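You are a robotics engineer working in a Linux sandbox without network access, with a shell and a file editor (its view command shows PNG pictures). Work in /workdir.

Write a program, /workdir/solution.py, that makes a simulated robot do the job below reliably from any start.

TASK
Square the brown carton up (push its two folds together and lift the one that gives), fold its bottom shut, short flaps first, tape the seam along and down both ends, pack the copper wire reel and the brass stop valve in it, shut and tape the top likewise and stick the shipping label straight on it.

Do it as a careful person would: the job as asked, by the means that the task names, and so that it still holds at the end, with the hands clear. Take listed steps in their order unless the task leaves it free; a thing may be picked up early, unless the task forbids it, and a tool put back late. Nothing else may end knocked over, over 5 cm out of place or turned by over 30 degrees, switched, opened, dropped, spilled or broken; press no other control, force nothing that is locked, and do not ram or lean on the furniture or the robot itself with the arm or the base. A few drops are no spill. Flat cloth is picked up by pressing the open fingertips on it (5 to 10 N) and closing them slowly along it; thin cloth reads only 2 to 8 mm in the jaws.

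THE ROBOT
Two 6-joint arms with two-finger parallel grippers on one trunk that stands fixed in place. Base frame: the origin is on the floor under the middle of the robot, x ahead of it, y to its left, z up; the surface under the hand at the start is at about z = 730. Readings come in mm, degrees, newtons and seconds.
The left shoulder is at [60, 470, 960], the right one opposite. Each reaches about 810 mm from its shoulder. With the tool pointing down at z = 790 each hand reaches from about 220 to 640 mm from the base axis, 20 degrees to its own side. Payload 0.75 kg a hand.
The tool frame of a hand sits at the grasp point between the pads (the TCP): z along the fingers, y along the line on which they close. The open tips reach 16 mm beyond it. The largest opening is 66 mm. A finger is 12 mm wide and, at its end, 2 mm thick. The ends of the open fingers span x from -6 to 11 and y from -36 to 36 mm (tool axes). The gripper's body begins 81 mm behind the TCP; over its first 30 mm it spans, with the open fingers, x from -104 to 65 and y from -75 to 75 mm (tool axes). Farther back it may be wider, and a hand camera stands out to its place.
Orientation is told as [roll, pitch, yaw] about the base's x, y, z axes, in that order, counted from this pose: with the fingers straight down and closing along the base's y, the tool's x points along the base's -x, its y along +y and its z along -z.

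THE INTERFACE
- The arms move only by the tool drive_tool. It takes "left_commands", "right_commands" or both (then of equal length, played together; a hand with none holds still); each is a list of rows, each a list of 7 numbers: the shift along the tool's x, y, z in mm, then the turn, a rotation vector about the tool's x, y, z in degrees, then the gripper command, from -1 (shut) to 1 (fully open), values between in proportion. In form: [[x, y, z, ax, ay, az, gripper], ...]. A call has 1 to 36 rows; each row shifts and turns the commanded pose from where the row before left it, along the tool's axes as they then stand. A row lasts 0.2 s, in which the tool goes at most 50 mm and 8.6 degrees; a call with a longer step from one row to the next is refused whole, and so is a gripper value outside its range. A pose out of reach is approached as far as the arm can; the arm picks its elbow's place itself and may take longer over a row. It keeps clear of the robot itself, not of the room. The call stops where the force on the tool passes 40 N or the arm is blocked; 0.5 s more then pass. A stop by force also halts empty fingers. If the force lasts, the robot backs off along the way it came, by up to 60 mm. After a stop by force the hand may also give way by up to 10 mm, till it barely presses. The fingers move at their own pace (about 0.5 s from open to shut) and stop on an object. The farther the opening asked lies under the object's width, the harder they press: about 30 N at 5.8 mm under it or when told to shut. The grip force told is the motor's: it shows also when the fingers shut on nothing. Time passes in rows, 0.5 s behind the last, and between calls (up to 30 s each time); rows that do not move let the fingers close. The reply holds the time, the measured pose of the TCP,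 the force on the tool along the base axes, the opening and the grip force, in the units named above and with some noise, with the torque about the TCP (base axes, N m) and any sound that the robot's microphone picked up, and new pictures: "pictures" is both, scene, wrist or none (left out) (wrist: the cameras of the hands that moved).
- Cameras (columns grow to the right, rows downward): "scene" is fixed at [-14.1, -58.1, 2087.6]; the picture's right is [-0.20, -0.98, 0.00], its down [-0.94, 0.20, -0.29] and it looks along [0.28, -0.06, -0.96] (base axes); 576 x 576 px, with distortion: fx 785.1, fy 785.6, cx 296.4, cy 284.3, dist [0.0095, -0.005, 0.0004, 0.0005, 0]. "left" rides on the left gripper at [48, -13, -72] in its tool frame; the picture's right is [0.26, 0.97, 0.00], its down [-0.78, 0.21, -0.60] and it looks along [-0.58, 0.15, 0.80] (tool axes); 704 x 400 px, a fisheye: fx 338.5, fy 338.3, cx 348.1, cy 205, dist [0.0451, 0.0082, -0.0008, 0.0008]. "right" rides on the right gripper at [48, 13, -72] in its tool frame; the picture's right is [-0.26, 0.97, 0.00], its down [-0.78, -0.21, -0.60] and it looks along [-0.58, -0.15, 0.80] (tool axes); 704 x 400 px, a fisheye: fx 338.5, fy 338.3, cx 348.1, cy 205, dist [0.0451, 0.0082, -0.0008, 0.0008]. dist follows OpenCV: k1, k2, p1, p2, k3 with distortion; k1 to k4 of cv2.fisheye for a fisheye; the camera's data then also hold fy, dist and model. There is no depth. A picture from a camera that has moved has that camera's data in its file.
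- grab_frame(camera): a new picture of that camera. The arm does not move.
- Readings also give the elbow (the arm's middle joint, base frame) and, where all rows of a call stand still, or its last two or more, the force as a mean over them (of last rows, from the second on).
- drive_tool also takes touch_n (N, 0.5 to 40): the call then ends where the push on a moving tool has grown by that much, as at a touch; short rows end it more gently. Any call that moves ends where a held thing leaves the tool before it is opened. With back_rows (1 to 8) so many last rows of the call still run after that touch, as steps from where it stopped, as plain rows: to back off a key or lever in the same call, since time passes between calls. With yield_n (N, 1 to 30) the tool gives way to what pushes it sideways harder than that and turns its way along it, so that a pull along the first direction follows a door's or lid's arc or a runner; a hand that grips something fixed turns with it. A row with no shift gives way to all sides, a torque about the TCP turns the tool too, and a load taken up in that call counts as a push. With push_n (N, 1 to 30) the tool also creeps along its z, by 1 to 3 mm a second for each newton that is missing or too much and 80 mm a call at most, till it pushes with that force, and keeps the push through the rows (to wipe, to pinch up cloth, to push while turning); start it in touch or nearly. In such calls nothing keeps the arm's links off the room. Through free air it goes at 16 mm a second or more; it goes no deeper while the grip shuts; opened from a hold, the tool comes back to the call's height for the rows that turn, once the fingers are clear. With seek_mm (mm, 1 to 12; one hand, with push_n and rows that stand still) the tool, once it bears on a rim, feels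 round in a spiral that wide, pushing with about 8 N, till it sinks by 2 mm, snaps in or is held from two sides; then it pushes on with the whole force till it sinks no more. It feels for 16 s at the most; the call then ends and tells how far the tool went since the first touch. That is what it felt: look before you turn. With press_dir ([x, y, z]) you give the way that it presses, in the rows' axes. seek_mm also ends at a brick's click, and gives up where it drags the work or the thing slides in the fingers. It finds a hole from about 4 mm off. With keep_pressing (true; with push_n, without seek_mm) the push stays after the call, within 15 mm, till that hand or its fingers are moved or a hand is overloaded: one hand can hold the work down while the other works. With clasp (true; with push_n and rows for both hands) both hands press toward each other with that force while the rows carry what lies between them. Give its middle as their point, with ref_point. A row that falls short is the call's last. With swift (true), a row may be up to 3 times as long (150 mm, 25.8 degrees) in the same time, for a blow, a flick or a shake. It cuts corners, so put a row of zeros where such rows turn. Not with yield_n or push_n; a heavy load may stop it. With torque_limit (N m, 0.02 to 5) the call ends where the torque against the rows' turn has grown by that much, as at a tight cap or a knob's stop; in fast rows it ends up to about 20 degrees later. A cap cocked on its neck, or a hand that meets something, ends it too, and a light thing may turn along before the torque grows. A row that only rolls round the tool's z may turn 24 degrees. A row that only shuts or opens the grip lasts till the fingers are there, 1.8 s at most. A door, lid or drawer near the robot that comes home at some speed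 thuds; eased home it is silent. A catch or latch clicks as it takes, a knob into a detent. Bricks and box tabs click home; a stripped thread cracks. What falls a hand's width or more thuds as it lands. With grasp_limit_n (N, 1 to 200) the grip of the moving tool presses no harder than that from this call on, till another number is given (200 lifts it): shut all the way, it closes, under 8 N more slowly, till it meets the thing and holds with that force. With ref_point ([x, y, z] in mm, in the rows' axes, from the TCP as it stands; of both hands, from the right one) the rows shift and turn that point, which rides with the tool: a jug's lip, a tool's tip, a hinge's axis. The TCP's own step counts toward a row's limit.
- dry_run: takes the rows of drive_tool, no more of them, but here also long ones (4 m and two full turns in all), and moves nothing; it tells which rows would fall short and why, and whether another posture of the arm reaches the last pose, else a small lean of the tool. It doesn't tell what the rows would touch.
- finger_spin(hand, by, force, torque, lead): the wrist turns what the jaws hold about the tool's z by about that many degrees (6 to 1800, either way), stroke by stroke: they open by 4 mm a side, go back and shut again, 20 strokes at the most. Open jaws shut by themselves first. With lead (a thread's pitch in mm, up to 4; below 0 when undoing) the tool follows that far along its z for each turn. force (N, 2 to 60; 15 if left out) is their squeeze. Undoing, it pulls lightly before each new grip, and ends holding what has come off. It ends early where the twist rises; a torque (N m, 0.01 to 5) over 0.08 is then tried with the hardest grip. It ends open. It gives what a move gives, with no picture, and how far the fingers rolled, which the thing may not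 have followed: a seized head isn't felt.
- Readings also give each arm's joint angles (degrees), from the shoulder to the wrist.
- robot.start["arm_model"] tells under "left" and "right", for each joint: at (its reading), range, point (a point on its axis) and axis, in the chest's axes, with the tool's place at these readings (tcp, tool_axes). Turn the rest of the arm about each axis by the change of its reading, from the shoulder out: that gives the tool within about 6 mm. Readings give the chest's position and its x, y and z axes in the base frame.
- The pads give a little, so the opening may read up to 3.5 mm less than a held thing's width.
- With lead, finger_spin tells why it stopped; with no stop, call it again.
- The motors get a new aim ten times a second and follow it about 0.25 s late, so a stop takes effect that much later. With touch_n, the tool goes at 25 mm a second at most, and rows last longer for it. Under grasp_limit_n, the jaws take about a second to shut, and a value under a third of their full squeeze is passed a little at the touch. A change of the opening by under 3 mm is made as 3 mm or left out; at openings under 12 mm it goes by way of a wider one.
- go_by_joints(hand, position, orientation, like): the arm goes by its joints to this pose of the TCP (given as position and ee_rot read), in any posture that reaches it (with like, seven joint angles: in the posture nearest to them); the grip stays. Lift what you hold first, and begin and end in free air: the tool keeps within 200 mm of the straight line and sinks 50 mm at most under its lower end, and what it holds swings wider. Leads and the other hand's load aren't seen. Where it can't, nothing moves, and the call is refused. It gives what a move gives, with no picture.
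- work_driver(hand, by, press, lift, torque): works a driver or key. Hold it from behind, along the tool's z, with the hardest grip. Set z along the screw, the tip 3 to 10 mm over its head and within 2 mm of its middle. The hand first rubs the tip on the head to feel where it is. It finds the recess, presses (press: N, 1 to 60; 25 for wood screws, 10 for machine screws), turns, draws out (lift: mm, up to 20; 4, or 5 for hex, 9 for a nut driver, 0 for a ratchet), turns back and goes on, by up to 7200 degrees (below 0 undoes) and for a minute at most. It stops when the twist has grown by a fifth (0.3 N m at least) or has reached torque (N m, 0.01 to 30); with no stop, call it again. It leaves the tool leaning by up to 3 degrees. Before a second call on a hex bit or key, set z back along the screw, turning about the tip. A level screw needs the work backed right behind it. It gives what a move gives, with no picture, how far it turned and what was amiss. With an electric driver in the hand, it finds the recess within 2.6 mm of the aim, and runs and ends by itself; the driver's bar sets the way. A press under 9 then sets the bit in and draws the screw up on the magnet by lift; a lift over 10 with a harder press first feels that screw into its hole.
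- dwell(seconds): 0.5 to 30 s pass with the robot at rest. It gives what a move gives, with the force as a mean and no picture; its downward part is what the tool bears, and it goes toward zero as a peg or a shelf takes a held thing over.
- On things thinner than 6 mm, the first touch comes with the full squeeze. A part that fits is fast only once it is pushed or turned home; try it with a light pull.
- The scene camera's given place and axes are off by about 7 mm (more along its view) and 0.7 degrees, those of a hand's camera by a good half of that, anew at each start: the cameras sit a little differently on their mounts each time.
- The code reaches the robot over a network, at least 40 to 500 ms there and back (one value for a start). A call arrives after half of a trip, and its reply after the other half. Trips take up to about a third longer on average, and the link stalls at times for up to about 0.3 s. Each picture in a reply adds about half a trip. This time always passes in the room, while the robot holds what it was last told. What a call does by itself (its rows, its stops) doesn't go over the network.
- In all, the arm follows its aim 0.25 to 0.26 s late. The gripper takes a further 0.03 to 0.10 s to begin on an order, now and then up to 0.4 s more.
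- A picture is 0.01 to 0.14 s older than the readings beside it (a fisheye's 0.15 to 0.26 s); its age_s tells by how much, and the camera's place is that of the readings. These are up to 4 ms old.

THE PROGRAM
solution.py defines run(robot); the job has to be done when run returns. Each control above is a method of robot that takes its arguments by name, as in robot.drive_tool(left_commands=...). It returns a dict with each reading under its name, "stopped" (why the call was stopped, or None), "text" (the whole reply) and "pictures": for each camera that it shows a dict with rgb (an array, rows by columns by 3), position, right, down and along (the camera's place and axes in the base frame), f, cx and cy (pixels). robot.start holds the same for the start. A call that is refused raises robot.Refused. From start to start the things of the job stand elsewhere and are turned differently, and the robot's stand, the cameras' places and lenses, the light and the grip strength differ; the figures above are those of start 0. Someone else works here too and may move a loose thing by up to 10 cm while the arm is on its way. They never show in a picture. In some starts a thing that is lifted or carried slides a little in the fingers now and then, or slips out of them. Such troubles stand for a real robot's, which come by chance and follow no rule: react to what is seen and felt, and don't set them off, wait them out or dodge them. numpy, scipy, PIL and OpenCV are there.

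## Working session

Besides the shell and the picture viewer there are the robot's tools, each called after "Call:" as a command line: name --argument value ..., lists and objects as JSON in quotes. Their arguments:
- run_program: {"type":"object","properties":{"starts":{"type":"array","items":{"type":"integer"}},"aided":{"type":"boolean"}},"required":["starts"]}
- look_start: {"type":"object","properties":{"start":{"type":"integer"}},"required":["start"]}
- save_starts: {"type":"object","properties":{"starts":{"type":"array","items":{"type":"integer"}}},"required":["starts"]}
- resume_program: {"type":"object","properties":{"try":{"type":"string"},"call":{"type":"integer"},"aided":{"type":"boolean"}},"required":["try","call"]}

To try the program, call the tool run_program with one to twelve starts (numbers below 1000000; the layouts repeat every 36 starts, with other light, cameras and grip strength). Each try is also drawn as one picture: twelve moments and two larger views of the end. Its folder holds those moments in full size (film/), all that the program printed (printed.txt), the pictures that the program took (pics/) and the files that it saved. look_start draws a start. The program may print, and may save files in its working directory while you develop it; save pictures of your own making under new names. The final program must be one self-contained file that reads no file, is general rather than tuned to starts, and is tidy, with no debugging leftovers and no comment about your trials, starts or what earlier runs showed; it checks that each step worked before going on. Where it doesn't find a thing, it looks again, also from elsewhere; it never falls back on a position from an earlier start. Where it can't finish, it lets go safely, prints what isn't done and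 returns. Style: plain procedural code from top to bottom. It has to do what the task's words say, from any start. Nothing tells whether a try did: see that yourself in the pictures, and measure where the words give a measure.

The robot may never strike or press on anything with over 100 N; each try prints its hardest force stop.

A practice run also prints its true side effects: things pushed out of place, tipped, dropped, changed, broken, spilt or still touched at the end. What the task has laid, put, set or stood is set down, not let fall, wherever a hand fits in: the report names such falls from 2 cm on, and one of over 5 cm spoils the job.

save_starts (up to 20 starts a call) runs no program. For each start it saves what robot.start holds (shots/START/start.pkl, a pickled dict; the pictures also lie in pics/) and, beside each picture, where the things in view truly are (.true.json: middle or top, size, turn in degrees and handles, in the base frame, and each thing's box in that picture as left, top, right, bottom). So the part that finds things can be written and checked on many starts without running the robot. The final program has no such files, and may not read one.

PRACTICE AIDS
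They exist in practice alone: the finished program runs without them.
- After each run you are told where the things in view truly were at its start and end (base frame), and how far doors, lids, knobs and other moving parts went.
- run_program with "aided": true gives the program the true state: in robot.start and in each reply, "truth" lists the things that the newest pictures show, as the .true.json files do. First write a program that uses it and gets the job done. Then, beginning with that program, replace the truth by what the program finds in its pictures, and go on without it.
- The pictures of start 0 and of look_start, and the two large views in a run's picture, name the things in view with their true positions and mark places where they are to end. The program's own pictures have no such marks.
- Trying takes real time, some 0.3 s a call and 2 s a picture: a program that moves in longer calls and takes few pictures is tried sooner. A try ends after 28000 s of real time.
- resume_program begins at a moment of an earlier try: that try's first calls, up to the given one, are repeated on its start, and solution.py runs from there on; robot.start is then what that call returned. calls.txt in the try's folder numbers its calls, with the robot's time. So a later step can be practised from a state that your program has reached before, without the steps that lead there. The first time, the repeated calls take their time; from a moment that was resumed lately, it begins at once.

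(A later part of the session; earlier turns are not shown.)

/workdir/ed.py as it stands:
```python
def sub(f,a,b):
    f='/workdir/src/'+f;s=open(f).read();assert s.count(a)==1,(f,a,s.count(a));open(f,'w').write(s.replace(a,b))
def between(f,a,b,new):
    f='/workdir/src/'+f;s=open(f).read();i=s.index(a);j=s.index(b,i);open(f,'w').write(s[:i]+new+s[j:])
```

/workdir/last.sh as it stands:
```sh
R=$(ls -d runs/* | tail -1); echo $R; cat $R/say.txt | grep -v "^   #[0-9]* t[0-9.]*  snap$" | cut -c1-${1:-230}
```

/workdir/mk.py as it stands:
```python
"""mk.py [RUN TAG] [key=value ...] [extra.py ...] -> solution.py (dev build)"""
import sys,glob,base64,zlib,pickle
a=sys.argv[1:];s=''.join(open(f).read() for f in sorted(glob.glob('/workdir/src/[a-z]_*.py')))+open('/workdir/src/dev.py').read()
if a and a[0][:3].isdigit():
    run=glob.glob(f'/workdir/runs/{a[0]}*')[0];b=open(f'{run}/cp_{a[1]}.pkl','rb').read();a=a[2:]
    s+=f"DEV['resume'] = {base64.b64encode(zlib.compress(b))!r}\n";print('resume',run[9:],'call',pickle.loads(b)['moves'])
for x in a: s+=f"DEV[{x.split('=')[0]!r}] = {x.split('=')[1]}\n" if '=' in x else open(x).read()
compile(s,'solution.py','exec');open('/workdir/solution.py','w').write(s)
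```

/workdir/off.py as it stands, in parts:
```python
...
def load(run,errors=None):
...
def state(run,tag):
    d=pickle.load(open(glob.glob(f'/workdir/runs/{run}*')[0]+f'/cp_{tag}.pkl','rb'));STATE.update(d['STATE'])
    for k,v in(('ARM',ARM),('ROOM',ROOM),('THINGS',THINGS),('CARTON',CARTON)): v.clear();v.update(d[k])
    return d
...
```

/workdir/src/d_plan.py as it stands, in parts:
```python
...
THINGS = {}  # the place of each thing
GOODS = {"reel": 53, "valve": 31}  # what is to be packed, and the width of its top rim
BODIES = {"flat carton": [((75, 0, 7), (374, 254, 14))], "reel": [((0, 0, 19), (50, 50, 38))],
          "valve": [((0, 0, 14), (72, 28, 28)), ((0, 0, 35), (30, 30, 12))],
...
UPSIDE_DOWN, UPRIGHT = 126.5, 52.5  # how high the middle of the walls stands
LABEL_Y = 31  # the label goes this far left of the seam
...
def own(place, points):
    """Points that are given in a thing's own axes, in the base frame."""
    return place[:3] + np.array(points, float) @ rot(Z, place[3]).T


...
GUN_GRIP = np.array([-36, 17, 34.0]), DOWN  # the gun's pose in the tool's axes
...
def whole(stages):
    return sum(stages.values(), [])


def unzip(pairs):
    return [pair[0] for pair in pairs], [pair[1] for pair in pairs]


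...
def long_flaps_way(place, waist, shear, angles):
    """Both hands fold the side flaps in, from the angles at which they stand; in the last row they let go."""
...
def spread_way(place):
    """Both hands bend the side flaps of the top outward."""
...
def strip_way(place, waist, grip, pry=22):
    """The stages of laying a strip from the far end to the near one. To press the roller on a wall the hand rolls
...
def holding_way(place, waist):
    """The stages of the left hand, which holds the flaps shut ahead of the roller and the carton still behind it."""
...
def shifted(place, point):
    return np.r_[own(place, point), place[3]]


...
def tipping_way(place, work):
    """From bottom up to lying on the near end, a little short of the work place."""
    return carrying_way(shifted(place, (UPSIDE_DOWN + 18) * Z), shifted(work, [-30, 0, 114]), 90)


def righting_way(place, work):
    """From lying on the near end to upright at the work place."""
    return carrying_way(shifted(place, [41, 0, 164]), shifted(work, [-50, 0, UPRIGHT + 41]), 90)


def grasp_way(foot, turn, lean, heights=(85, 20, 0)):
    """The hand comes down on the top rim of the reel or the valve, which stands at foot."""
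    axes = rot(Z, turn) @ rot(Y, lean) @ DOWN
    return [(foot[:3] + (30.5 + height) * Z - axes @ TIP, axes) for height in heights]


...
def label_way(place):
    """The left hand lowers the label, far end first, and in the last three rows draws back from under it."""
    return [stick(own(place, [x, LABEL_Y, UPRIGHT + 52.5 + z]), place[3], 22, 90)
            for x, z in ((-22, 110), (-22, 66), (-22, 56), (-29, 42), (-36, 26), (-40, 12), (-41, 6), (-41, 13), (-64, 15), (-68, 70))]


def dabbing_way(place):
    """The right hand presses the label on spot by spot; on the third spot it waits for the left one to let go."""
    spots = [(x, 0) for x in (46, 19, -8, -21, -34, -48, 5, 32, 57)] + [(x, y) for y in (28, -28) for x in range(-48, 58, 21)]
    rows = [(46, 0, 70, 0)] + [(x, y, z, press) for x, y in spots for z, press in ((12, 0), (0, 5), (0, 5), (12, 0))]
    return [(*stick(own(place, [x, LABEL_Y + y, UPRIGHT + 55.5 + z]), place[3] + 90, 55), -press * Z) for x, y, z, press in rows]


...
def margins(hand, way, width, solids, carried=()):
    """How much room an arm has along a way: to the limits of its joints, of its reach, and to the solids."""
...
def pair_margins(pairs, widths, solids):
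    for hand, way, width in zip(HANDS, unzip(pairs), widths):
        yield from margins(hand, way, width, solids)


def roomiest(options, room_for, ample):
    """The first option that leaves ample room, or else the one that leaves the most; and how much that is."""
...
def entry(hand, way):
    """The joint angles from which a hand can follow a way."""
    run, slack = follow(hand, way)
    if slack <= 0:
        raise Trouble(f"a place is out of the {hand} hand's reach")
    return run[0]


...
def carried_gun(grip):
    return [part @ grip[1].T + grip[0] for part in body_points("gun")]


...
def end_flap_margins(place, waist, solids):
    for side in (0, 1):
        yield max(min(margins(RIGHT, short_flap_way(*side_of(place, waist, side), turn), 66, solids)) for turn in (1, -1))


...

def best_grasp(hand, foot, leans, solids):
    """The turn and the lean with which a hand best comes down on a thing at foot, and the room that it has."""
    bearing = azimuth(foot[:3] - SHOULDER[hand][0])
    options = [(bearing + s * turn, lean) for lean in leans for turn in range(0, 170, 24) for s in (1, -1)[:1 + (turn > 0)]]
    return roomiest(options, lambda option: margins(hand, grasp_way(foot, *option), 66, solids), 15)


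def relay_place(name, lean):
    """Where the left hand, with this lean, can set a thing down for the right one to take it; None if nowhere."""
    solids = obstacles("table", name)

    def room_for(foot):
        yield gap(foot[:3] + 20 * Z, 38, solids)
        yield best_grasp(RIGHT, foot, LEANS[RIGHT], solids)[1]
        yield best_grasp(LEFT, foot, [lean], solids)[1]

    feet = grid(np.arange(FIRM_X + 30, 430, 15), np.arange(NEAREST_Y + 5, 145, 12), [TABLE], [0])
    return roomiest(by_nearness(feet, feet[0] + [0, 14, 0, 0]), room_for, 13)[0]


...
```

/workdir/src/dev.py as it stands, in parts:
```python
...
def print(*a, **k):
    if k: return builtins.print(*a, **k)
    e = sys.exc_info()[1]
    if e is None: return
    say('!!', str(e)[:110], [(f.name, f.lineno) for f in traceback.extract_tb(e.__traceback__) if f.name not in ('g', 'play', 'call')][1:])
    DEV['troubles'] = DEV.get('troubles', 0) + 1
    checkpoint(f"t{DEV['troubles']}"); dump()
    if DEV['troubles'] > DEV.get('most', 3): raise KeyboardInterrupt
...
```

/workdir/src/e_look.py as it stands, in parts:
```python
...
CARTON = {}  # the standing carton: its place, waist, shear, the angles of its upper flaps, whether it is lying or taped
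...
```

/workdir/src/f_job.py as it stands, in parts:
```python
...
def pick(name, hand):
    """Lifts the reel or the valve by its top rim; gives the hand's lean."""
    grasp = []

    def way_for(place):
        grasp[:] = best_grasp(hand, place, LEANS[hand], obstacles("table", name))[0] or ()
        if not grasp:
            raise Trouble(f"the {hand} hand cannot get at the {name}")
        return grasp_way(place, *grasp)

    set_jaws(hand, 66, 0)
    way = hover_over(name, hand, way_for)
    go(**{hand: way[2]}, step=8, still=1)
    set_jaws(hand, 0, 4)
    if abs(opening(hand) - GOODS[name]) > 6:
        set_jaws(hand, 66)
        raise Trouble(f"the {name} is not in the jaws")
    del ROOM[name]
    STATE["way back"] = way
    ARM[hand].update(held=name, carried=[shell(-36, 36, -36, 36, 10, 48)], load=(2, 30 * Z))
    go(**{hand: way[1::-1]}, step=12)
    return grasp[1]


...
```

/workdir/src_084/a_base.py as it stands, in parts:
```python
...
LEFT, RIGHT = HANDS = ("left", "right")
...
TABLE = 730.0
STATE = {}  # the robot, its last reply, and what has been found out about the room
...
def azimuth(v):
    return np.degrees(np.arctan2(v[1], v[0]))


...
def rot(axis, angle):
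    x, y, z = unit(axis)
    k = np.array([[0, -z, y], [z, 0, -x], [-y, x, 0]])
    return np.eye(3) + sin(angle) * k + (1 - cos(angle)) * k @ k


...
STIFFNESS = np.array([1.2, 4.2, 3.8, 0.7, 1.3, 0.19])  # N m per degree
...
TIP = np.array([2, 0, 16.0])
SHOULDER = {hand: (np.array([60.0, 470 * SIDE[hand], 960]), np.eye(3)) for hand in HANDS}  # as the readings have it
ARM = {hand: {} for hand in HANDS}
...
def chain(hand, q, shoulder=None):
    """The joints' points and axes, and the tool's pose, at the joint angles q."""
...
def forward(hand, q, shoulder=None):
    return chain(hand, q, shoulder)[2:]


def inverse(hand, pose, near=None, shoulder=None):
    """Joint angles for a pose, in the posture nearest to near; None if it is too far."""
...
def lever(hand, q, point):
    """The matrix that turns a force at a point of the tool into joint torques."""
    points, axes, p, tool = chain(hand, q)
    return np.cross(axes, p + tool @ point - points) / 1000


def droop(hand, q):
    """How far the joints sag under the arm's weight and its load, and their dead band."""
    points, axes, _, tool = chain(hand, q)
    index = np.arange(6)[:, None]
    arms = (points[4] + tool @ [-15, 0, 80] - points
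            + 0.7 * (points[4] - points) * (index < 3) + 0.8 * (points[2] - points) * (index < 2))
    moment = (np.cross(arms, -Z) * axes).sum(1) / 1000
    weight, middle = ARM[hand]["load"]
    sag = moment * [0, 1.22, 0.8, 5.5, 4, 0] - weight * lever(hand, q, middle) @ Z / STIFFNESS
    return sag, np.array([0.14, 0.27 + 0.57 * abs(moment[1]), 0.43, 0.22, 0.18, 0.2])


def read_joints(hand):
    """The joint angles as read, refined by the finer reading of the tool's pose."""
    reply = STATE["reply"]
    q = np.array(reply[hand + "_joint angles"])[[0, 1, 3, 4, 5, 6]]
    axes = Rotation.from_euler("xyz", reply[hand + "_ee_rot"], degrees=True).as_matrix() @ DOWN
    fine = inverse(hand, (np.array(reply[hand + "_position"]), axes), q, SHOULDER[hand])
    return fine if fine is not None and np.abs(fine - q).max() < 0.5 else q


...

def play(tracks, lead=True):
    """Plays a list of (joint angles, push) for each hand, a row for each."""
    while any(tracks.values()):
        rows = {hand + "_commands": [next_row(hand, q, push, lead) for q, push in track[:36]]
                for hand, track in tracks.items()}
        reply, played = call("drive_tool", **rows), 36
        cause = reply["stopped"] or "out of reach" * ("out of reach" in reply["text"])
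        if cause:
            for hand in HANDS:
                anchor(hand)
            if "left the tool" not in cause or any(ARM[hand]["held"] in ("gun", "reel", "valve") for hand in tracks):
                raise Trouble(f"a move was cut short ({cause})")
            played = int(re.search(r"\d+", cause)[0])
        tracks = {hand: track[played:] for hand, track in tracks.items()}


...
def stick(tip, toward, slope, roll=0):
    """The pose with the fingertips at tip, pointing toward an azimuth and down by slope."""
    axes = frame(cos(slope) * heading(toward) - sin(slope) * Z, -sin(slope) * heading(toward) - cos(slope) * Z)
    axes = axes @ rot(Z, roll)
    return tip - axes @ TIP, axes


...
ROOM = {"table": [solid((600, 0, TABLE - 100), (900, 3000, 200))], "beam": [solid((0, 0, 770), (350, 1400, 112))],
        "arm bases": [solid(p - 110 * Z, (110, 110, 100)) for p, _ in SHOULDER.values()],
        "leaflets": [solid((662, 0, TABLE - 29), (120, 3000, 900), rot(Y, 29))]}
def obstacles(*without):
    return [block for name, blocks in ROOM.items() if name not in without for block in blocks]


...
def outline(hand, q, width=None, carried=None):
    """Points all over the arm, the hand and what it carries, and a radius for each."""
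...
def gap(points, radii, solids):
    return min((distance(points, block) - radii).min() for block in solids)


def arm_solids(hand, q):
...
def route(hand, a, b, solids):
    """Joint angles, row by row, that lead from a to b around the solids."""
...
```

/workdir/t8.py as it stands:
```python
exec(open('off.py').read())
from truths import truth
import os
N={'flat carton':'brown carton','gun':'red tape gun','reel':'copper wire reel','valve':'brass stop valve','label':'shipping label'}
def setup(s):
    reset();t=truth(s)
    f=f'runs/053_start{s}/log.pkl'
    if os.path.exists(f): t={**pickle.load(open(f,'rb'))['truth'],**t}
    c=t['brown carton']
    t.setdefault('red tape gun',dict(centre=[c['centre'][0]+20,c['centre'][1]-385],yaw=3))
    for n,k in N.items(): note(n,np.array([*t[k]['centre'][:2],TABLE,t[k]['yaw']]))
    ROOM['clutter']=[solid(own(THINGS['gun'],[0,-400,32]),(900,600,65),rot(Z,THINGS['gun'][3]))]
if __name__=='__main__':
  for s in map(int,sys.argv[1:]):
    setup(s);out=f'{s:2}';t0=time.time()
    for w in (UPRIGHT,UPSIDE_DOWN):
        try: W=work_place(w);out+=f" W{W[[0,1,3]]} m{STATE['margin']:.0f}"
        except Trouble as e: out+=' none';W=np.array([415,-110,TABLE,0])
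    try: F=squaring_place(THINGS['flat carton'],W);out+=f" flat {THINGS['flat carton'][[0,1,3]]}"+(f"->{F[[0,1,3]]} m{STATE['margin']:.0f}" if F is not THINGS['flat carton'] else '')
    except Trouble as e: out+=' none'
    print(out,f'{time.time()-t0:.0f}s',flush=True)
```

```bash
cd /workdir && python3 - <<'EOF'
exec(open('/workdir/off.py').read())
D=pickle.load(open('runs/088_start3/log.pkl','rb'))
for n in (252,254,255,256,257,258,312,313):
    r=D['log'][n-210]
    if 'right_position' in r: print(n,r['right_position'],r['right_ee_rot'],r['right_force'],r['right_joint angles'],r['right_elbow'],'aim',r['arm']['right']['aim'], 'L',r['left_position'])
print(D['log'][258-210]['text'][:900])
d=state('088','t1');STATE['reply']=D['log'][257-210]
for h in HANDS: ARM[h].update(D['log'][257-210]['arm'][h])
place=CARTON['place'];x=34
way=grasp_way(own(place, [x, 0, 8]), place[3] + 180 * (x > 0), 0, (205, 20, 0))
g=entry(RIGHT,way);W=route(RIGHT,ARM[RIGHT]['aim'],g,obstacles()+arm_solids(LEFT,ARM[LEFT]['aim']))
for q in W[:8]: print(q,forward(RIGHT,q)[0],gap(*outline(RIGHT,q),obstacles('table')))
print(len(W),W[-1])
EOF
```

```text
252 [385.1, 79.9, 850.2] [-1.7, -18.1, 61.9] [4.9, 8.8, 0.2] [59.8, 55.0, 0.0, 43.2, -1.2, 63.7, -1.6] [201.1, -228.1, 1083.1] aim [59.9 53.6 43.5 -0.2 62.8  0.2] L [400.2, 475.9, 1093.1]
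255 [383.8, 79.2, 772.8] [-1.4, -18.3, 61.8] [1.4, 2.0, 3.2] [59.7, 60.3, 0.0, 48.0, -0.9, 53.3, -1.5] [206.2, -219.0, 1057.1] aim [59.8 59.7 48.1 -0.2 52.1  0.2] L [400.0, 476.0, 1093.2]
256 [383.9, 79.8, 771.9] [-1.6, -18.4, 61.8] [-3.6, -6.5, 4.5] [59.8, 60.4, 0.0, 48.1, -1.2, 53.1, -1.2] [206.2, -219.0, 1057.1] aim [59.8 59.7 48.1 -0.2 52.1  0.2] L [400.0, 476.1, 1093.3]
257 [382.4, 79.9, 852.7] [-1.6, -17.9, 61.9] [1.5, 3.1, -7.3] [59.9, 54.6, 0.0, 43.5, -1.1, 64.0, -1.5] [200.1, -229.1, 1085.0] aim [59.9 53.6 43.5 -0.2 62.8  0.2] L [399.9, 476.1, 1093.4]
258 [374.2, 64.8, 842.5] [-1.4, -13.5, 61.8] [-2.0, -3.2, -3.2] [59.9, 54.2, 0.0, 45.5, -1.1, 66.8, -1.5] [199.1, -228.9, 1086.9] aim [  43.5   32.6   55.    -0.1   92.3 -136.9] L [399.9, 476.2, 1093.4]
312 [381.1, 80.3, 852.7] [-1.2, -18.0, 61.9] [1.1, 1.9, -8.2] [59.9, 54.5, 0.0, 43.8, -0.7, 63.8, -1.6] [199.9, -228.9, 1086.0] aim [59.9 53.3 44.1 -0.2 62.5  0.2] L [401.8, 474.6, 1093.1]
313 [370.1, 61.2, 852.0] [-1.0, -11.5, 61.8] [-5.9, -9.5, -2.4] [59.9, 54.2, 0.0, 43.4, -0.7, 71.0, -1.7] [199.1, -228.9, 1086.8] aim [  43.5   32.4   55.3   -0.1   92.2 -136.5] L [401.7, 474.6, 1093.1]
time_s: 728.4
left_position: [399.9, 476.2, 1093.4]
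left_ee_rot: [2.1, -10.6, 4.0]
left_force: [-0.4, 0.4, 1.1]
left_ft_torque: [-0.01, 0.14, 0.02]
left_gripper_width: 65.8
left_gripper_force: 0.0
left_joint angles: [0.7, -10.3, 0.0, 95.8, -3.0, 84.3, 4.9]
left_elbow: [65.2, 470.1, 1266.1]
right_position: [374.2, 64.8, 842.5]
right_ee_rot: [-1.4, -13.5, 61.8]
right_force: [-2.0, -3.2, -3.2]
right_ft_torque: [-0.15, 0.12, -0.01]
right_gripper_width: 53.2
right_gripper_force: 21.4
right_joint angles: [59.9, 54.2, 0.0, 45.5, -1.1, 66.8, -1.5]
right_elbow: [199.1, -228.9, 1086.9]
right joints allow a turn about the tool's z of: [170.0, -170.0]
chest position: [-0.2, -0.1, 960.2]
chest axes: [[1.0, 0.0, 0.0], [0.0, 1.0, 0.0], [0.0, 0.0, 1.0]]
stops so far: 1, the hardest at 40 N
stopped in row 3 (right hand): the force on the tool passed its limit at 40 N (the readings are from after the stop
[59.9 49.  44.9 -0.2 66.1  0.2] [378.4  76.1 900.4] 42.79220923563855
[59.9 44.3 46.2 -0.2 69.4  0.2] [372.2  65.4 938.6] 33.027529903865755
[59.9 39.7 47.5 -0.2 72.7  0.2] [364.6  52.4 975.7] 32.272072900623094
[59.9 35.1 48.9 -0.2 76.   0.2] [ 355.7   37.2 1011.6] 52.7002334114585
[59.1 34.9 49.2 -0.2 76.8 -7. ] [ 361.4   29.4 1009.8] 52.71072554989338
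[ 58.2  34.8  49.5  -0.2  77.7 -14.3] [ 366.9   21.5 1008.1] 51.13176477216104
[ 57.3  34.7  49.9  -0.2  78.5 -21.5] [ 372.2   13.6 1006.5] 46.01077039275032
[ 56.5  34.5  50.2  -0.2  79.4 -28.7] [ 377.3    5.5 1005. ] 43.43049467268334
23 [  43.5   32.6   55.    -0.1   92.3 -136.9]
```

```bash
cd /workdir
python3 - <<'EOF'
from ed import *
sub('a_base.py','''def play(tracks, lead=True):
    """Plays a list of (joint angles, push) for each hand, a row for each."""
''','''def paced(tracks):
    """The tracks with rows put in where a shoulder rises, which it can do only slowly with the arm stretched out."""
    angles = {hand: np.array([ARM[hand]["aim"]] + [q for q, _ in track]) for hand, track in tracks.items()}
    splits = np.max([-np.diff(q[:, 1]) / np.interp(q[:-1, 1], [25, 50], [7, 1.5]) for q in angles.values()], 0)
    return {hand: [(q, push) for before, (after, push), n in zip(angles[hand], track, splits)
                   for q in np.linspace(before, after, max(int(n), 0) + 2)[1:]] for hand, track in tracks.items()}


def play(tracks, lead=True):
    """Plays a list of (joint angles, push) for each hand, a row for each."""
    tracks = paced(tracks)
''')
EOF
python3 mk.py 088 6 most=1
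```

```text
resume runs/088_start3 call 246
```

Call:
resume_program --try "088_start3" --call 246 --aided true

```text
start 3: the program ran to its end; ended at 865 s after 82 calls; force stops 2, the hardest at 40 N; side effects: carton bobbin is still touched; picture: runs/089_start3/film.png
truly, at the start (base frame, mm): brown carton middle [389.0, -171.0, 732.0], turned -86.0 degrees; copper wire reel middle [346.0, 140.0, 749.0], turned 105.0 degrees; brown carton inside top [344.0, -174.0, 808.0], turned -86.0 degrees; brass stop valve middle [481.0, 74.0, 750.0], turned -79.0 degrees; shipping label middle [561.0, 100.0, 805.0], turned -86.0 degrees; brown carton left wall middle [386.0, -135.0, 738.0], turned to 2.0 degrees (shut 90.0, open 0.0); brown carton left top flap middle [471.0, -130.0, 738.0], turned to 0.0 degrees (shut 90.0, open 0.0); brown carton front top flap middle [477.0, -165.0, 732.0], turned to 0.0 degrees (shut 90.0, open 0.0); brown carton back wall middle [399.0, -320.0, 741.0], turned to 178.0 degrees (shut 90.0, open 0.0); brown carton left bottom flap middle [302.0, -141.0, 738.0], turned to 0.0 degrees (shut 90.0, open 0.0); brown carton front bottom flap middle [300.0, -176.0, 732.0], turned to 0.0 degrees (shut 90.0, open 0.0); brown carton back top flap middle [487.0, -314.0, 741.0], turned to 0.0 degrees (shut 90.0, open 0.0); terminal block middle [357.0, 283.0, 748.0], turned -90.0 degrees; terminal cover middle [481.0, 286.0, 751.0], turned -90.0 degrees; brown carton back bottom flap middle [310.0, -326.0, 741.0], turned to 0.0 degrees (shut 90.0, open 0.0); shaft cap middle [419.0, 325.0, 746.0], turned -90.0 degrees
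truly, at the end (base frame, mm): brown carton middle [397.0, -44.0, 782.0], turned 0.0 degrees; copper wire reel middle [304.0, 64.0, 899.0], turned 163.0 degrees; brown carton inside top [397.0, -121.0, 738.0], turned 0.0 degrees; brass stop valve middle [481.0, 74.0, 750.0], turned -79.0 degrees; shipping label middle [561.0, 100.0, 805.0], turned -86.0 degrees; brown carton front top flap middle [397.0, -28.0, 868.0], turned to -25.3 degrees (shut 90.0, open 0.0); brown carton left top flap middle [285.0, -121.0, 867.0], turned to 0.0 degrees (shut 90.0, open 0.0); brown carton left wall middle [285.0, -121.0, 782.0], turned to 90.0 degrees (shut 90.0, open 0.0); brown carton front bottom flap middle [397.0, -82.0, 732.0], turned to 90.3 degrees (shut 90.0, open 0.0); brown carton left bottom flap middle [323.0, -121.0, 736.0], turned to 90.0 degrees (shut 90.0, open 0.0); brown carton right top flap middle [507.0, -121.0, 867.0], turned to 1.3 degrees (shut 90.0, open 0.0); terminal block middle [357.0, 283.0, 748.0], turned -90.0 degrees; brown carton back top flap middle [396.0, -216.0, 867.0], turned to -28.3 degrees (shut 90.0, open 0.0); brown carton back bottom flap middle [396.0, -160.0, 732.0], turned to 90.2 degrees (shut 90.0, open 0.0); brown carton right wall middle [508.0, -121.0, 782.0], turned to 90.0 degrees (shut 90.0, open 0.0); brown carton back wall middle [396.0, -198.0, 782.0], turned to 90.0 degrees (shut 90.0, open 0.0)
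truly, parts that move: brown carton left wall turns from 90 (shut) to 0 (open) degrees: 2 at the start, 2 to 90 on the way, 90 at the end; brown carton left top flap turns from 90 (shut) to 0 (open) degrees: 0 at the start, 0 to 0 on the way, 0 at the end; brown carton front top flap turns from 90 (shut) to 0 (open) degrees: 0 at the start, -25.3 to 0 on the way, -25.3 at the end; brown carton back wall turns from 90 (shut) to 0 (open) degrees: 178 at the start, 90 to 178 on the way, 90 at the end; brown carton left bottom flap turns from 90 (shut) to 0 (open) degrees: 0 at the start, 0 to 90 on the way, 90 at the end; brown carton front bottom flap turns from 90 (shut) to 0 (open) degrees: 0 at the start, 0 to 90.3 on the way, 90.3 at the end; brown carton back top flap turns from 90 (shut) to 0 (open) degrees: 0 at the start, -28.3 to 0 on the way, -28.3 at the end; brown carton back bottom flap turns from 90 (shut) to 0 (open) degrees: 0 at the start, 0 to 90.2 on the way, 90.2 at the end
```

```bash
cd /workdir && ./last.sh
```

```text
runs/089_start3
== 6 call 246 t692.1
   look_inside #248 {} [np.float64(0.14), np.float64(0.14)] true [([383.0, 87.0, 749.0], 0), ([481.0, 74.0, 750.0], 0)]
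   spot reel [386.  88. -17.] err [2.7, 1.1, 66.2] sc 0.71
   spot reel [386.  87. -38.] err [2.7, 0.0, 44.7] sc 0.65
   #257 t715.1 stopped in row 8 (right hand): the force on the tool passed its limit at 40 N (the readings are from after the stop); th 
!! a move was cut short (stopped in row 8 (right hand): the force on the tool passed its limit at 40 N (the readi [('pack', 1761), ('pick', 1726), ('go', 271)]
== t1 call 259 t717.0
   set_down #266 w 65.8 66.1
   seen True [399.5, -120.5] yaw 0.3 sh 0 fl [  1.  -6. -29. -27.] sc 0.49 err [3.0, 0.5, 0.3] true sh -0 [  1.   0. -25. -28.] z52
   spot valve [483.  75.  97.] err [2.0, 1.2, -4.3] sc 0.71
   spot gun [ 466. -546.   -7.] err [7.9, 0.7, 0.6] sc 0.75
   spot reel [385.  88. -51.] err [2.6, 0.6, 31.5] sc 0.76
   spot label [564. 102. -86.] err [3.0, 1.5, 0.4] sc 0.84
   look_inside #302 {} [np.float64(0.17), np.float64(0.08)] true [([382.0, 87.0, 749.0], 0), ([481.0, 74.0, 750.0], 0)]
   relay_place #302 [315.  79.   0.] m13
   spot reel [384.  88. -53.] err [2.0, 1.1, 30.3] sc 0.71
   spot reel [384.  88. -37.] err [2.0, 1.1, 45.9] sc 0.68
   pick #311 w 52.9 66.1
   relay_place #311 [315.  79.   0.] m13
   set_down #316 w 65.8 66.1
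   spot reel [314.  81. -23.] err [1.4, -0.3, -4.7] sc 0.68
   spot reel [314.  81. -22.] err [1.4, 0.2, -3.5] sc 0.63
   pick #325 w 65.8 52.9
   #326 t863.2 stopped in row 5 (right hand): the force on the tool passed its limit at 40 N (the readings are from after the stop); th 
!! a move was cut short (stopped in row 5 (right hand): the force on the tool passed its limit at 40 N (the readi [('pack', 1763), ('set_down', 1731), ('approach', 1119), ('travel', 418), ('sweep', 397)]
== t2 call 328 t865.2
ERR KeyboardInterrupt() [('accomplish', 1860), ('print', 1975)]
== err call 328 t865.2
```

```bash
cd /workdir && python3 - <<'EOF'
exec(open('/workdir/off.py').read())
D=pickle.load(open('runs/089_start3/log.pkl','rb'))
for n in (255,256,257,258,259,323,324,325,326,327,328):
    r=D['log'][n-246]
    if 'right_position' in r: print(n,r['time_s'],r['right_position'],r['right_ee_rot'],r['right_force'],r['right_joint angles'],'aim',r['arm']['right']['aim'][:3],[t['centre'] for t in r['truth'] if 'reel' in t['name']])
print(D['log'][257-246]['stopped']);print(D['log'][326-246]['stopped'])
print(D['log'][326-246]['text'][850:1400])
EOF
```

```text
255 710.9 [384.8, 80.7, 772.9] [-1.4, -18.4, 61.7] [1.4, 2.6, 2.7] [59.7, 60.7, 0.0, 47.3, -0.9, 53.6, -1.5] aim [59.8 60.  47.7] [[383.0, 87.0, 749.0]]
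256 712.7 [384.6, 80.7, 772.5] [-1.5, -18.4, 61.6] [-0.7, -1.3, 5.4] [59.8, 60.7, 0.0, 47.4, -1.2, 53.6, -1.1] aim [59.8 60.  47.7] [[383.0, 87.0, 749.0]]
257 715.1 [377.6, 69.5, 783.0] [-1.3, -13.5, 61.7] [1.8, 3.9, -1.8] [59.8, 60.4, 0.0, 44.9, -1.0, 61.2, -1.5] aim [59.9 53.9 43. ] [[375.0, 75.0, 759.0]]
258 716.0 [377.5, 69.4, 782.6] [-1.3, -13.4, 61.7] [1.9, 3.6, -1.5] [59.8, 60.4, 0.0, 45.0, -0.9, 61.2, -1.5] aim [59.9 53.9 43. ] [[375.0, 74.0, 758.0]]
259 717.0 [377.3, 69.3, 782.3] [-1.3, -13.3, 61.7] [2.6, 4.5, -4.0] [59.8, 60.4, 0.0, 45.0, -0.9, 61.3, -1.5] aim [59.9 53.9 43. ] [[375.0, 74.0, 758.0]]
323 856.3 [313.3, 75.4, 774.5] [-1.5, -8.3, 67.1] [0.2, 0.0, 3.2] [65.5, 58.7, 0.0, 49.4, -1.4, 63.7, -1.0] aim [65.3 58.2 49.4] [[313.0, 81.0, 749.0]]
324 858.1 [313.9, 74.7, 774.0] [-1.6, -8.3, 67.4] [-4.4, -9.3, 3.7] [65.5, 58.7, 0.0, 49.4, -1.4, 63.6, -1.3] aim [65.3 58.2 49.4] [[311.0, 82.0, 749.0]]
325 860.5 [312.7, 75.2, 853.1] [-1.6, -7.9, 67.4] [0.0, 2.1, -8.4] [65.6, 53.3, 0.0, 44.5, -1.4, 74.3, -1.5] aim [65.3 52.4 44. ] [[310.0, 81.0, 828.0]]
326 863.2 [308.2, 62.4, 937.4] [-1.5, -3.9, 66.9] [1.0, 2.1, -1.5] [65.5, 54.1, 0.0, 26.4, -1.4, 95.6, -1.7] aim [43.5 32.3 55.5] [[305.0, 66.0, 912.0]]
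327 864.2 [307.6, 61.4, 924.9] [-1.5, -3.1, 66.9] [5.2, 9.5, -0.9] [65.5, 53.9, 0.0, 29.2, -1.4, 93.7, -1.5] aim [43.5 32.3 55.5] [[304.0, 64.0, 899.0]]
328 865.2 [307.5, 61.5, 924.9] [-1.5, -3.1, 66.9] [-0.8, -1.6, -4.8] [65.5, 54.0, 0.0, 29.1, -1.4, 93.8, -1.5] aim [43.5 32.3 55.5] [[304.0, 64.0, 899.0]]
stopped in row 8 (right hand): the force on the tool passed its limit at 40 N (the readings are from after the stop); the commanded pose is now the measured one
stopped in row 5 (right hand): the force on the tool passed its limit at 40 N (the readings are from after the stop); the commanded pose is now the measured one
ts limit at 40 N (the readings are from after the stop); the commanded pose is now the measured one
```

View /workdir/runs/089_start3/film.png

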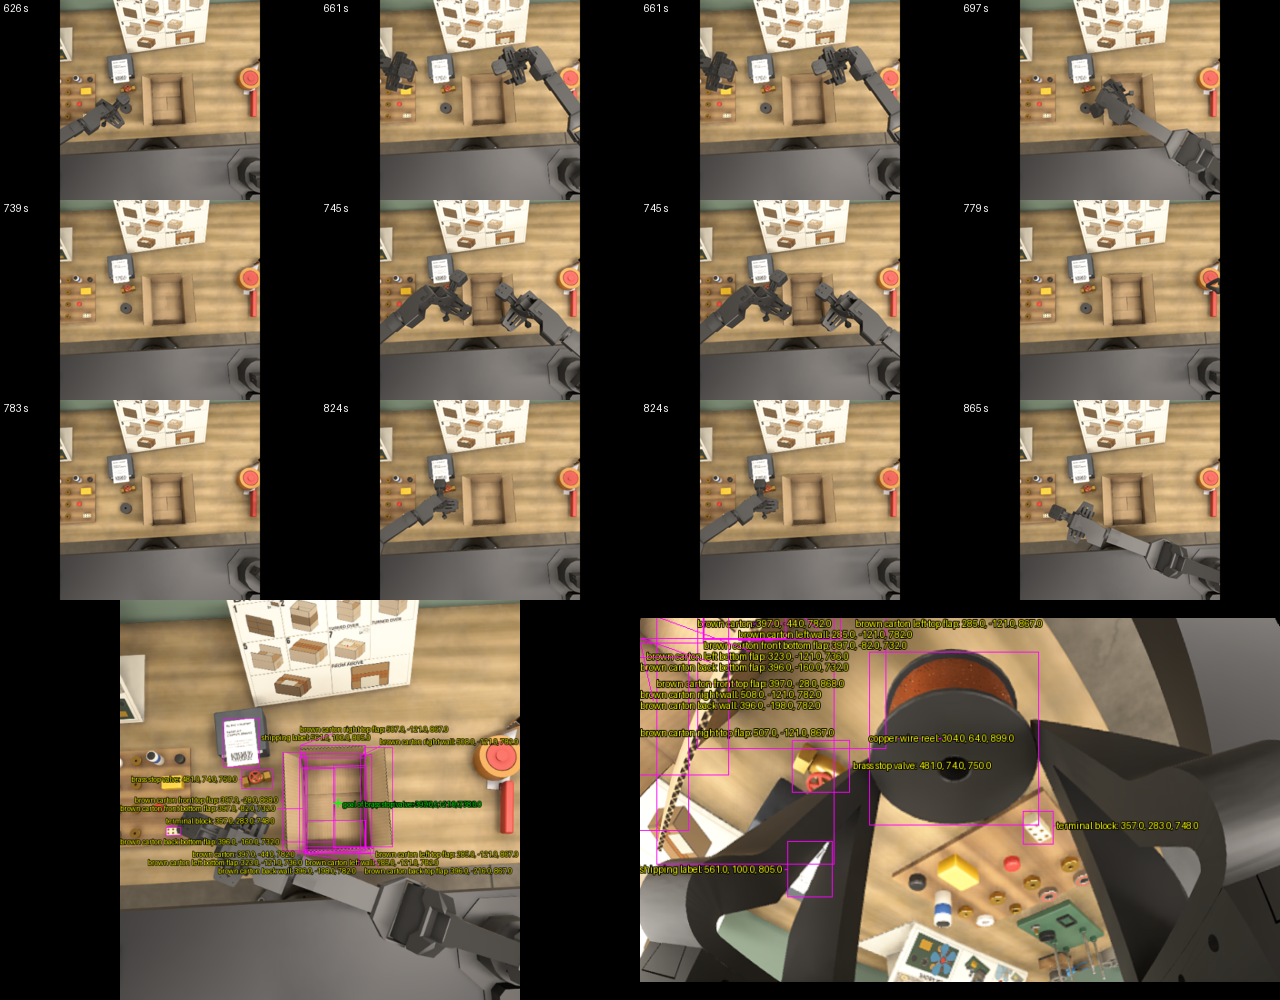

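```bash
cd /workdir && cat > t28.py <<'EOF'
exec(open('/workdir/off.py').read())
def moment(hand,q,load):
    points,axes,p,tool=chain(hand,q);index=1
    arms=points[4]+tool@[-15,0,80]-points[1]+0.7*(points[4]-points[1])+0.8*(points[2]-points[1])
    m=np.cross(arms,-Z)@axes[1]/1000
    return m,m+load[0]*(np.cross(p+tool@load[1]-points[1],-Z)@axes[1])/1000/11.8
rows=[]
for run in sorted(glob.glob('runs/0[6-9]*')):
    try: D=pickle.load(open(run+'/log.pkl','rb'))
    except Exception: continue
    L=[r for r in D['log'] if 'left_position' in r and r['arm']['left'].get('aim') is not None]
    for a,b in zip(L,L[1:]):
        for h in HANDS:
            A,B=a['arm'][h],b['arm'][h]
            if 'load' not in A or 'shoulder' not in A: continue
            ARM[h].update(A);qa=np.array(a[h+'_joint angles'])[[0,1,3,4,5,6]];qb=np.array(b[h+'_joint angles'])[[0,1,3,4,5,6]]
            if B['aim'][1]<A['aim'][1]-2:
                m=moment(h,qa,B['load']);rows.append((m[1],m[0],run[5:],h[0],B['held'],qa[[1,2,4]],qb[1]+B['offset'][1]-B['aim'][1],bool(b.get('stopped'))))
rows.sort(key=lambda r:-r[0])
for r in rows[:34]: print(f"{r[0]:.3f} {r[1]:.3f}",*r[2:6],f"lag {r[6]:.1f}",'STOP'*r[7])
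EOF
python3 t28.py
```

```text
Traceback (most recent call last):
  File "/workdir/t28.py", line 18, in <module>
    m=moment(h,qa,B['load']);rows.append((m[1],m[0],run[5:],h[0],B['held'],qa[[1,2,4]],qb[1]+B['offset'][1]-B['aim'][1],bool(b.get('stopped'))))
                                                                 ~^^^^^^^^
KeyError: 'held'
```

```bash
cd /workdir && sed -i "s/B\['held'\]/B.get('held')/" t28.py && python3 t28.py
```

```text
Traceback (most recent call last):
  File "/workdir/t28.py", line 17, in <module>
    if B['aim'][1]<A['aim'][1]-2:
                   ~^^^^^^^
KeyError: 'aim'
```

```bash
cd /workdir && sed -i "s/if 'load' not in A or/if 'aim' not in B or 'aim' not in A or 'load' not in A or/" t28.py && python3 t28.py
```

```text
1.366 1.141 067_start1 r None [49.7 70.6 71. ] lag 0.3 
1.361 1.252 089_start3 r reel [60.7 47.4 53.6] lag 6.1 STOP
1.359 1.249 088_start3 r reel [60.4 48.1 53.1] lag 0.6 
1.359 1.251 089_start3 r reel [60.4 45.  61.1] lag 0.1 
1.354 1.245 088_start3 r reel [59.7 49.3 52.5] lag 0.8 
1.352 1.242 088_start3 r reel [54.6 43.5 64. ] lag 21.3 STOP
1.351 1.241 088_start3 r reel [54.5 43.8 63.8] lag 21.4 STOP
1.345 1.124 077_start3 r gun [39.5 56.7 76.6] lag -0.5 
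1.345 1.124 080_start3 r gun [39.5 56.7 76.6] lag 0.3 
1.345 1.124 082_start3 r gun [39.5 56.7 76.6] lag 0.3 
1.333 1.230 089_start3 r reel [58.7 49.4 63.6] lag 0.5 
1.330 1.226 064_start1 r None [58.  51.1 60.6] lag 0.7 
1.328 1.224 064_start1 r None [57.6 51.6 60.5] lag 0.4 
1.325 1.221 064_start1 r None [52.7 44.9 72.6] lag 0.6 
1.325 1.222 089_start3 r reel [53.3 44.5 74.3] lag 21.4 STOP
1.325 1.108 081_start3 r gun [40.9 68.8 77.4] lag -0.3 
1.323 1.108 083_start3 r gun [44.8 73.3 76.4] lag -2.8 
1.322 1.218 064_start1 r None [52.2 45.6 72.2] lag 0.2 
1.321 1.103 061_start1 r None [40.9 71.  73.5] lag 0.0 
1.321 1.103 081_start3 r gun [39.2 67.1 76.9] lag 0.2 
1.319 1.102 081_start3 r gun [39.7 68.6 77.1] lag 0.4 
1.317 1.100 081_start3 r gun [38.4 66.4 77. ] lag 0.2 
1.312 1.097 080_start3 r gun [39.8 70.6 77.4] lag -0.0 
1.305 1.095 074_start3 r gun [40.9 71.2 79.5] lag 0.2 
1.303 1.092 074_start3 r gun [40.6 72.2 78.5] lag 0.0 
1.295 1.086 074_start3 r gun [40.1 73.1 78.9] lag -0.1 
1.294 1.081 080_start3 r gun [38.3 73.1 77.2] lag 0.2 
1.291 1.081 074_start3 r gun [39.5 74.4 77.3] lag 0.2 
1.291 1.078 080_start3 r gun [38.  73.6 77.2] lag 0.6 
1.284 1.184 074_start0 l valve [53.1 60.6 57.2] lag 0.4 
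1.282 1.183 072_start0 l None [52.9 60.9 57. ] lag 0.4 
1.278 1.074 067_start1 r None [45.2 79.7 79.9] lag 0.1 
1.273 1.174 074_start0 l valve [46.7 56.3 68.1] lag 0.4 
1.273 1.068 086_start3 r gun [38.  75.3 77.3] lag 0.3 
```

```bash
cd /workdir
python3 - <<'EOF'
from ed import *
between('a_base.py','def droop','def read_joints','''def moments(hand, q):
    """The moments of the arm's own weight about its joints, in N m."""
    points, axes, _, tool = chain(hand, q)
    index = np.arange(6)[:, None]
    arms = (points[4] + tool @ [-15, 0, 80] - points
            + 0.7 * (points[4] - points) * (index < 3) + 0.8 * (points[2] - points) * (index < 2))
    return (np.cross(arms, -0.0118 * Z) * axes).sum(1)


def strain(hand, q, load):
    """The share of its strength that the shoulder needs to raise the arm with a load."""
    return (moments(hand, q)[1] - load[0] * lever(hand, q, load[1])[1, 2]) / 15.7


def droop(hand, q):
    """How far the joints sag under the arm's weight and its load, and their dead band."""
    moment, (weight, middle) = moments(hand, q), ARM[hand]["load"]
    sag = moment * [0, 0.1034, 0.068, 0.466, 0.339, 0] - weight * lever(hand, q, middle) @ Z / STIFFNESS
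    return sag, np.array([0.14, 0.27 + 0.0483 * abs(moment[1]), 0.43, 0.22, 0.18, 0.2])


''')
between('a_base.py','def paced','def play','''def paced(tracks):
    """The tracks with rows put in where a shoulder rises with little strength to spare."""
    angles = {hand: np.array([ARM[hand]["aim"]] + [q for q, _ in track]) for hand, track in tracks.items()}
    splits = np.max([-np.diff(way[:, 1]) / np.interp([strain(hand, q, ARM[hand]["load"]) for q in way[:-1]], [0.86, 0.98], [7, 1.2])
                     for hand, way in angles.items()], 0)
    return {hand: [(q, push) for before, (after, push), n in zip(angles[hand], track, splits)
                   for q in np.linspace(before, after, max(int(n), 0) + 2)[1:]] for hand, track in tracks.items()}


''')
between('d_plan.py','def best_grasp','def relay_place','''def best_grasp(hand, foot, leans, solids):
    """The turn and the lean with which a hand best comes down on a thing at foot, and the room that it has."""
    def room_for(option):
        way = grasp_way(foot, *option)
        q = inverse(hand, way[-1])
        yield -1 if q is None else 500 * (0.985 - strain(hand, q, GOODS_LOAD))
        yield from margins(hand, way, 66, solids)

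    bearing = azimuth(foot[:3] - SHOULDER[hand][0])
    options = [(bearing + s * turn, lean) for lean in leans for turn in range(0, 170, 24) for s in (1, -1)[:1 + (turn > 0)]]
    return roomiest(options, room_for, 15)


''')
sub('d_plan.py','''BODIES = {''','''GOODS_LOAD = 2, 30 * Z  # their weight, and where it hangs on the tool
BODIES = {''')
sub('f_job.py','load=(2, 30 * Z))','load=GOODS_LOAD)')
EOF
cat t11.py; python3 - <<'EOF'
exec(open('/workdir/off.py').read())
D=pickle.load(open('runs/089_start3/log.pkl','rb'))
for n in (255,257,325,326): print([(t['centre'],t['tilt']) for t in D['log'][n-246]['truth'] if 'reel' in t['name']])
d=state('089','6')
for leans in ((0,-10,-20),(0,-10,-20,-30)):
  for y in (67,79,91,103):
    for x in (315,330,360):
        g=best_grasp(RIGHT,np.array([x,y,TABLE,0]),leans,obstacles('table','reel'))
        print(x,y,g[0] and np.array(g[0]),round(g[1]),end=' | ')
    print()
EOF
```

```text
exec(open('t8.py').read().split('if __name__')[0])
np.set_printoptions(precision=0)
def relay(name):
    g,m=best_grasp(LEFT,THINGS[name],LEANS[LEFT],obstacles('table',name));o=f" {name[0]}{THINGS[name][:2]} L{g and g[1]} m{m:.0f}"
    f=relay_place(name,g[1]);note(name,f);return o+f">{f[:2]}m{STATE['margin']:.0f}"
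for s in map(int,sys.argv[1:]):
    setup(s);t0=time.time();o=f'{s:2}';ROOM.pop('carton',0)
    try:
        for name in('reel','valve'):
            if THINGS[name][1]<NEAREST_Y: o+=relay(name)
        W=work_place(UPSIDE_DOWN);o+=f" W{STATE['margin']:.0f}";S=standing_place(W);o+=f" S{STATE['margin']:.0f}"
        F=squaring_place(THINGS['flat carton'],S);o+=f" F{STATE['margin']:.0f}";del ROOM['flat carton']
        P=packing_place(W);o+=f" P{P[[0,1,3]]}{STATE['margin']:.0f}"
        note_carton(place=P,waist=UPRIGHT,shear=0,flaps=np.array([0,0,-26.,-26]),lying=False)
        for name in sorted(("reel", "valve"), key=lambda name: norm(THINGS[name][:3] - SHOULDER[RIGHT][0])):
            g,m=best_grasp(RIGHT,THINGS[name],LEANS[RIGHT],obstacles('table',name));o+=f" |"
            if m<10:
                o+=relay(name);g,m=best_grasp(RIGHT,THINGS[name],LEANS[RIGHT],obstacles('table',name))
            o+=f" R{g[1]} m{m:.0f}";del ROOM[name]
    except Exception as e: o+=f' {e}'
    print(o,f"{time.time()-t0:.0f}s",flush=True)
[([383.0, 87.0, 749.0], 0)]
[([375.0, 75.0, 759.0], 5)]
[([310.0, 81.0, 828.0], 0)]
[([305.0, 66.0, 912.0], 4)]
315 67 [ 64.6 -10. ] 1 | 330 67 None 0 | 360 67 [ 60.8 -20. ] 0 | 
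315 79 [ 65.1 -20. ] 6 | 330 79 [ 63.8 -20. ] 6 | 360 79 None 0 | 
315 91 [ 65.6 -20. ] 6 | 330 91 [ 64.3 -20. ] 0 | 360 91 None 0 | 
315 103 None 0 | 330 103 None 0 | 360 103 None 0 | 
315 67 [ 64.6 -10. ] 1 | 330 67 None 0 | 360 67 [ 60.8 -20. ] 0 | 
315 79 [ 17.1 -30. ] 7 | 330 79 [ 15.8 -30. ] 7 | 360 79 None 0 | 
315 91 [ 65.6 -20. ] 6 | 330 91 [ 40.3 -30. ] 6 | 360 91 [ 37.9 -30. ] 3 | 
315 103 [ 42. -30.] 12 | 330 103 [ 40.8 -30. ] 7 | 360 103 None 0 | 
```

```bash
cd /workdir && export OMP_NUM_THREADS=1 OPENBLAS_NUM_THREADS=1; python3 - <<'EOF'
exec(open('/workdir/off.py').read())
np.set_printoptions(precision=0)
d=state('086','4');start=CARTON['place'];solids=obstacles("table","beam","carton")
def m(g): return round(min(g))
for x in (400,415):
 for y in (-120,-140,-160):
  for yaw in (0,5,10):
    p=np.array([x,y,TABLE,yaw]);w=UPRIGHT
    print(x,y,yaw,'spread',m(pair_margins(spread_way(p),(0,0),solids)),'right',m(pair_margins(sum(righting_way(shifted(p,-6*X),p),[]),(0,50),solids))+8,'tip',m(pair_margins(sum(tipping_way(start,p),[]),(0,50),solids))+8,
      'end',m(end_flap_margins(p,w,solids)),'hold',m(margins(LEFT,whole(holding_way(p,w)),0,solids)),'strip',m(margins(RIGHT,whole(strip_way(p,w,GUN_GRIP)),20,solids,carried_gun(GUN_GRIP))),
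      'long',m(pair_margins(long_flaps_way(p,w,0,(0,0)),(0,0),solids)),'label',m(margins(LEFT,label_way(p),10,solids)),m(margins(LEFT,label_way(p),10,ROOM['beam']))+6,
      'strainL %.2f'%max(strain(LEFT,inverse(LEFT,w_) ,(0,TIP)) for w_ in label_way(p)+whole(holding_way(p,w))+unzip(spread_way(p))[0] if inverse(LEFT,w_) is not None))
EOF
```

```text
400 -120 0 spread 31 right 37 tip 53 end 46 hold 38 strip 42 long 47 label 26 32 strainL 0.93
400 -120 5 spread 38 right 41 tip 54 end 46 hold 40 strip 40 long 48 label -3 3 strainL 0.96
400 -120 10 spread 45 right 47 tip 56 end 45 hold 41 strip 40 long 48 label -11 -5 strainL 0.88
400 -140 0 spread 15 right 48 tip 53 end 48 hold 35 strip 34 long 45 label -1 5 strainL 0.96
400 -140 5 spread 23 right 50 tip 54 end 48 hold 37 strip 26 long 46 label -11 -5 strainL 0.92
400 -140 10 spread 29 right 54 tip 55 end 47 hold 39 strip 31 long 46 label -30 -24 strainL 0.91
400 -160 0 spread -1 right 51 tip 52 end 50 hold 26 strip 16 long 43 label -12 -6 strainL 0.96
400 -160 5 spread 7 right 52 tip 53 end 49 hold 34 strip 13 long 44 label -31 -25 strainL 0.95
400 -160 10 spread 13 right 52 tip 54 end 49 hold 36 strip 26 long 44 label -50 -44 strainL 0.94
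415 -120 0 spread 22 right 37 tip 53 end 44 hold 36 strip 29 long 46 label 23 29 strainL 0.94
415 -120 5 spread 29 right 41 tip 54 end 44 hold 38 strip 27 long 47 label -8 -2 strainL 0.96
415 -120 10 spread 36 right 46 tip 56 end 43 hold 40 strip 27 long 47 label -14 -8 strainL 0.90
415 -140 0 spread 7 right 48 tip 52 end 46 hold 31 strip 29 long 44 label -6 0 strainL 0.97
415 -140 5 spread 14 right 50 tip 53 end 46 hold 35 strip 27 long 45 label -14 -8 strainL 0.94
415 -140 10 spread 20 right 53 tip 54 end 45 hold 37 strip 27 long 45 label -33 -27 strainL 0.92
415 -160 0 spread -9 right 50 tip 51 end 48 hold 15 strip 24 long 42 label -15 -9 strainL 0.98
415 -160 5 spread -1 right 51 tip 52 end 48 hold 28 strip 26 long 43 label -34 -28 strainL 0.96
415 -160 10 spread 5 right 52 tip 53 end 47 hold 34 strip 27 long 43 label -53 -47 strainL 0.95
```

```bash
cd /workdir && export OMP_NUM_THREADS=1 OPENBLAS_NUM_THREADS=1; python3 - <<'EOF'
from ed import *
between('d_plan.py','def peeling_way','def dabbing_way','''def pinch(tip, toward):
    """The left hand on the end of the label, which runs toward an azimuth; the hand itself stands askew to it."""
    axes = stick(tip, toward, 22, 90)[1]
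    axes = rot(axes[:, 1], -25 * np.sign(axes[2, 1])) @ axes
    return tip - axes @ TIP, axes


def peeling_way(label):
    """The left hand comes to the overhanging end of the label, and draws the label off the feeder."""
    return [pinch(own(label, [0, y - 57, z + 75]), label[3] + 90)
            for y, z in ((-25, 60), (-15, 8), (-5, 2), (15, -4), (0, 0), (-25, 5), (-60, 12), (-100, 25), (-100, 120))]


def label_way(place):
    """The left hand lowers the label, far end first, and in the last three rows draws back from under it."""
    return [pinch(own(place, [x, LABEL_Y, UPRIGHT + 52.5 + z]), place[3])
            for x, z in ((-22, 110), (-22, 66), (-22, 56), (-29, 42), (-36, 26), (-40, 12), (-41, 6), (-41, 13), (-64, 15), (-68, 70))]


''')
EOF
python3 - <<'EOF'
exec(open('/workdir/off.py').read())
d=state('086','4');start=CARTON['place'];solids=obstacles("table","beam","carton")
print(stick(np.zeros(3),0,22,90)[1].round(2).tolist(),pinch(np.zeros(3),0)[1].round(2).tolist())
def m(g): return round(min(g))
for y in (-120,-140,-160):
  print(y,[(yaw,m(margins(LEFT,label_way(np.array([400,y,TABLE,yaw])),10,solids)),m(margins(LEFT,label_way(np.array([400,y,TABLE,yaw])),10,ROOM['beam'])),m(margins(RIGHT,dabbing_way(np.array([400,y,TABLE,yaw]))[::7],0,solids))) for yaw in (-5,0,5,10,15)])
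exec(open('t8.py').read().split('if __name__')[0])
o=[]
for s in range(36):
    if s==2: continue
    setup(s);o.append((s,m(margins(LEFT,peeling_way(THINGS['label']),66,obstacles('table','label','flat carton','reel','valve'))),m(margins(LEFT,peeling_way(THINGS['label'])[1:],26,ROOM['label']))))
print(o)
EOF
```

```text
[[-0.0, 0.37, 0.93], [1.0, 0.0, 0.0], [-0.0, 0.93, -0.37]] [[0.39, 0.37, 0.84], [0.91, 0.0, -0.42], [-0.16, 0.93, -0.34]]
-120 [(-5, 45, 31, 54), (0, 43, 25, 53), (5, 41, 21, 52), (10, 39, 19, 51), (15, 36, 18, 50)]
-140 [(-5, 43, 31, 55), (0, 41, 25, 54), (5, 39, 21, 53), (10, 36, 19, 52), (15, 32, 18, 51)]
-160 [(-5, 41, 31, 56), (0, 38, 25, 55), (5, 36, 21, 54), (10, 32, 19, 54), (15, 11, 11, 53)]
[(0, 49, 6), (1, 53, 6), (3, 48, 6), (4, 32, 6), (5, 51, 6), (6, 32, 6), (7, 42, 6), (8, 47, 6), (9, 50, 6), (10, 42, 6), (11, 32, 6), (12, 37, 6), (13, 52, 6), (14, 32, 6), (15, 43, 6), (16, 31, 6), (17, 52, 6), (18, 29, 6), (19, 42, 6), (20, 53, 6), (21, 15, 6), (22, 10, 6), (23, 10, 6), (24, 41, 6), (25, 48, 6), (26, 51, 6), (27, 24, 6), (28, 28, 6), (29, 32, 6), (30, 32, 6), (31, 41, 6), (32, 26, 6), (33, 47, 6), (34, -6, 6), (35, 27, 6)]
```

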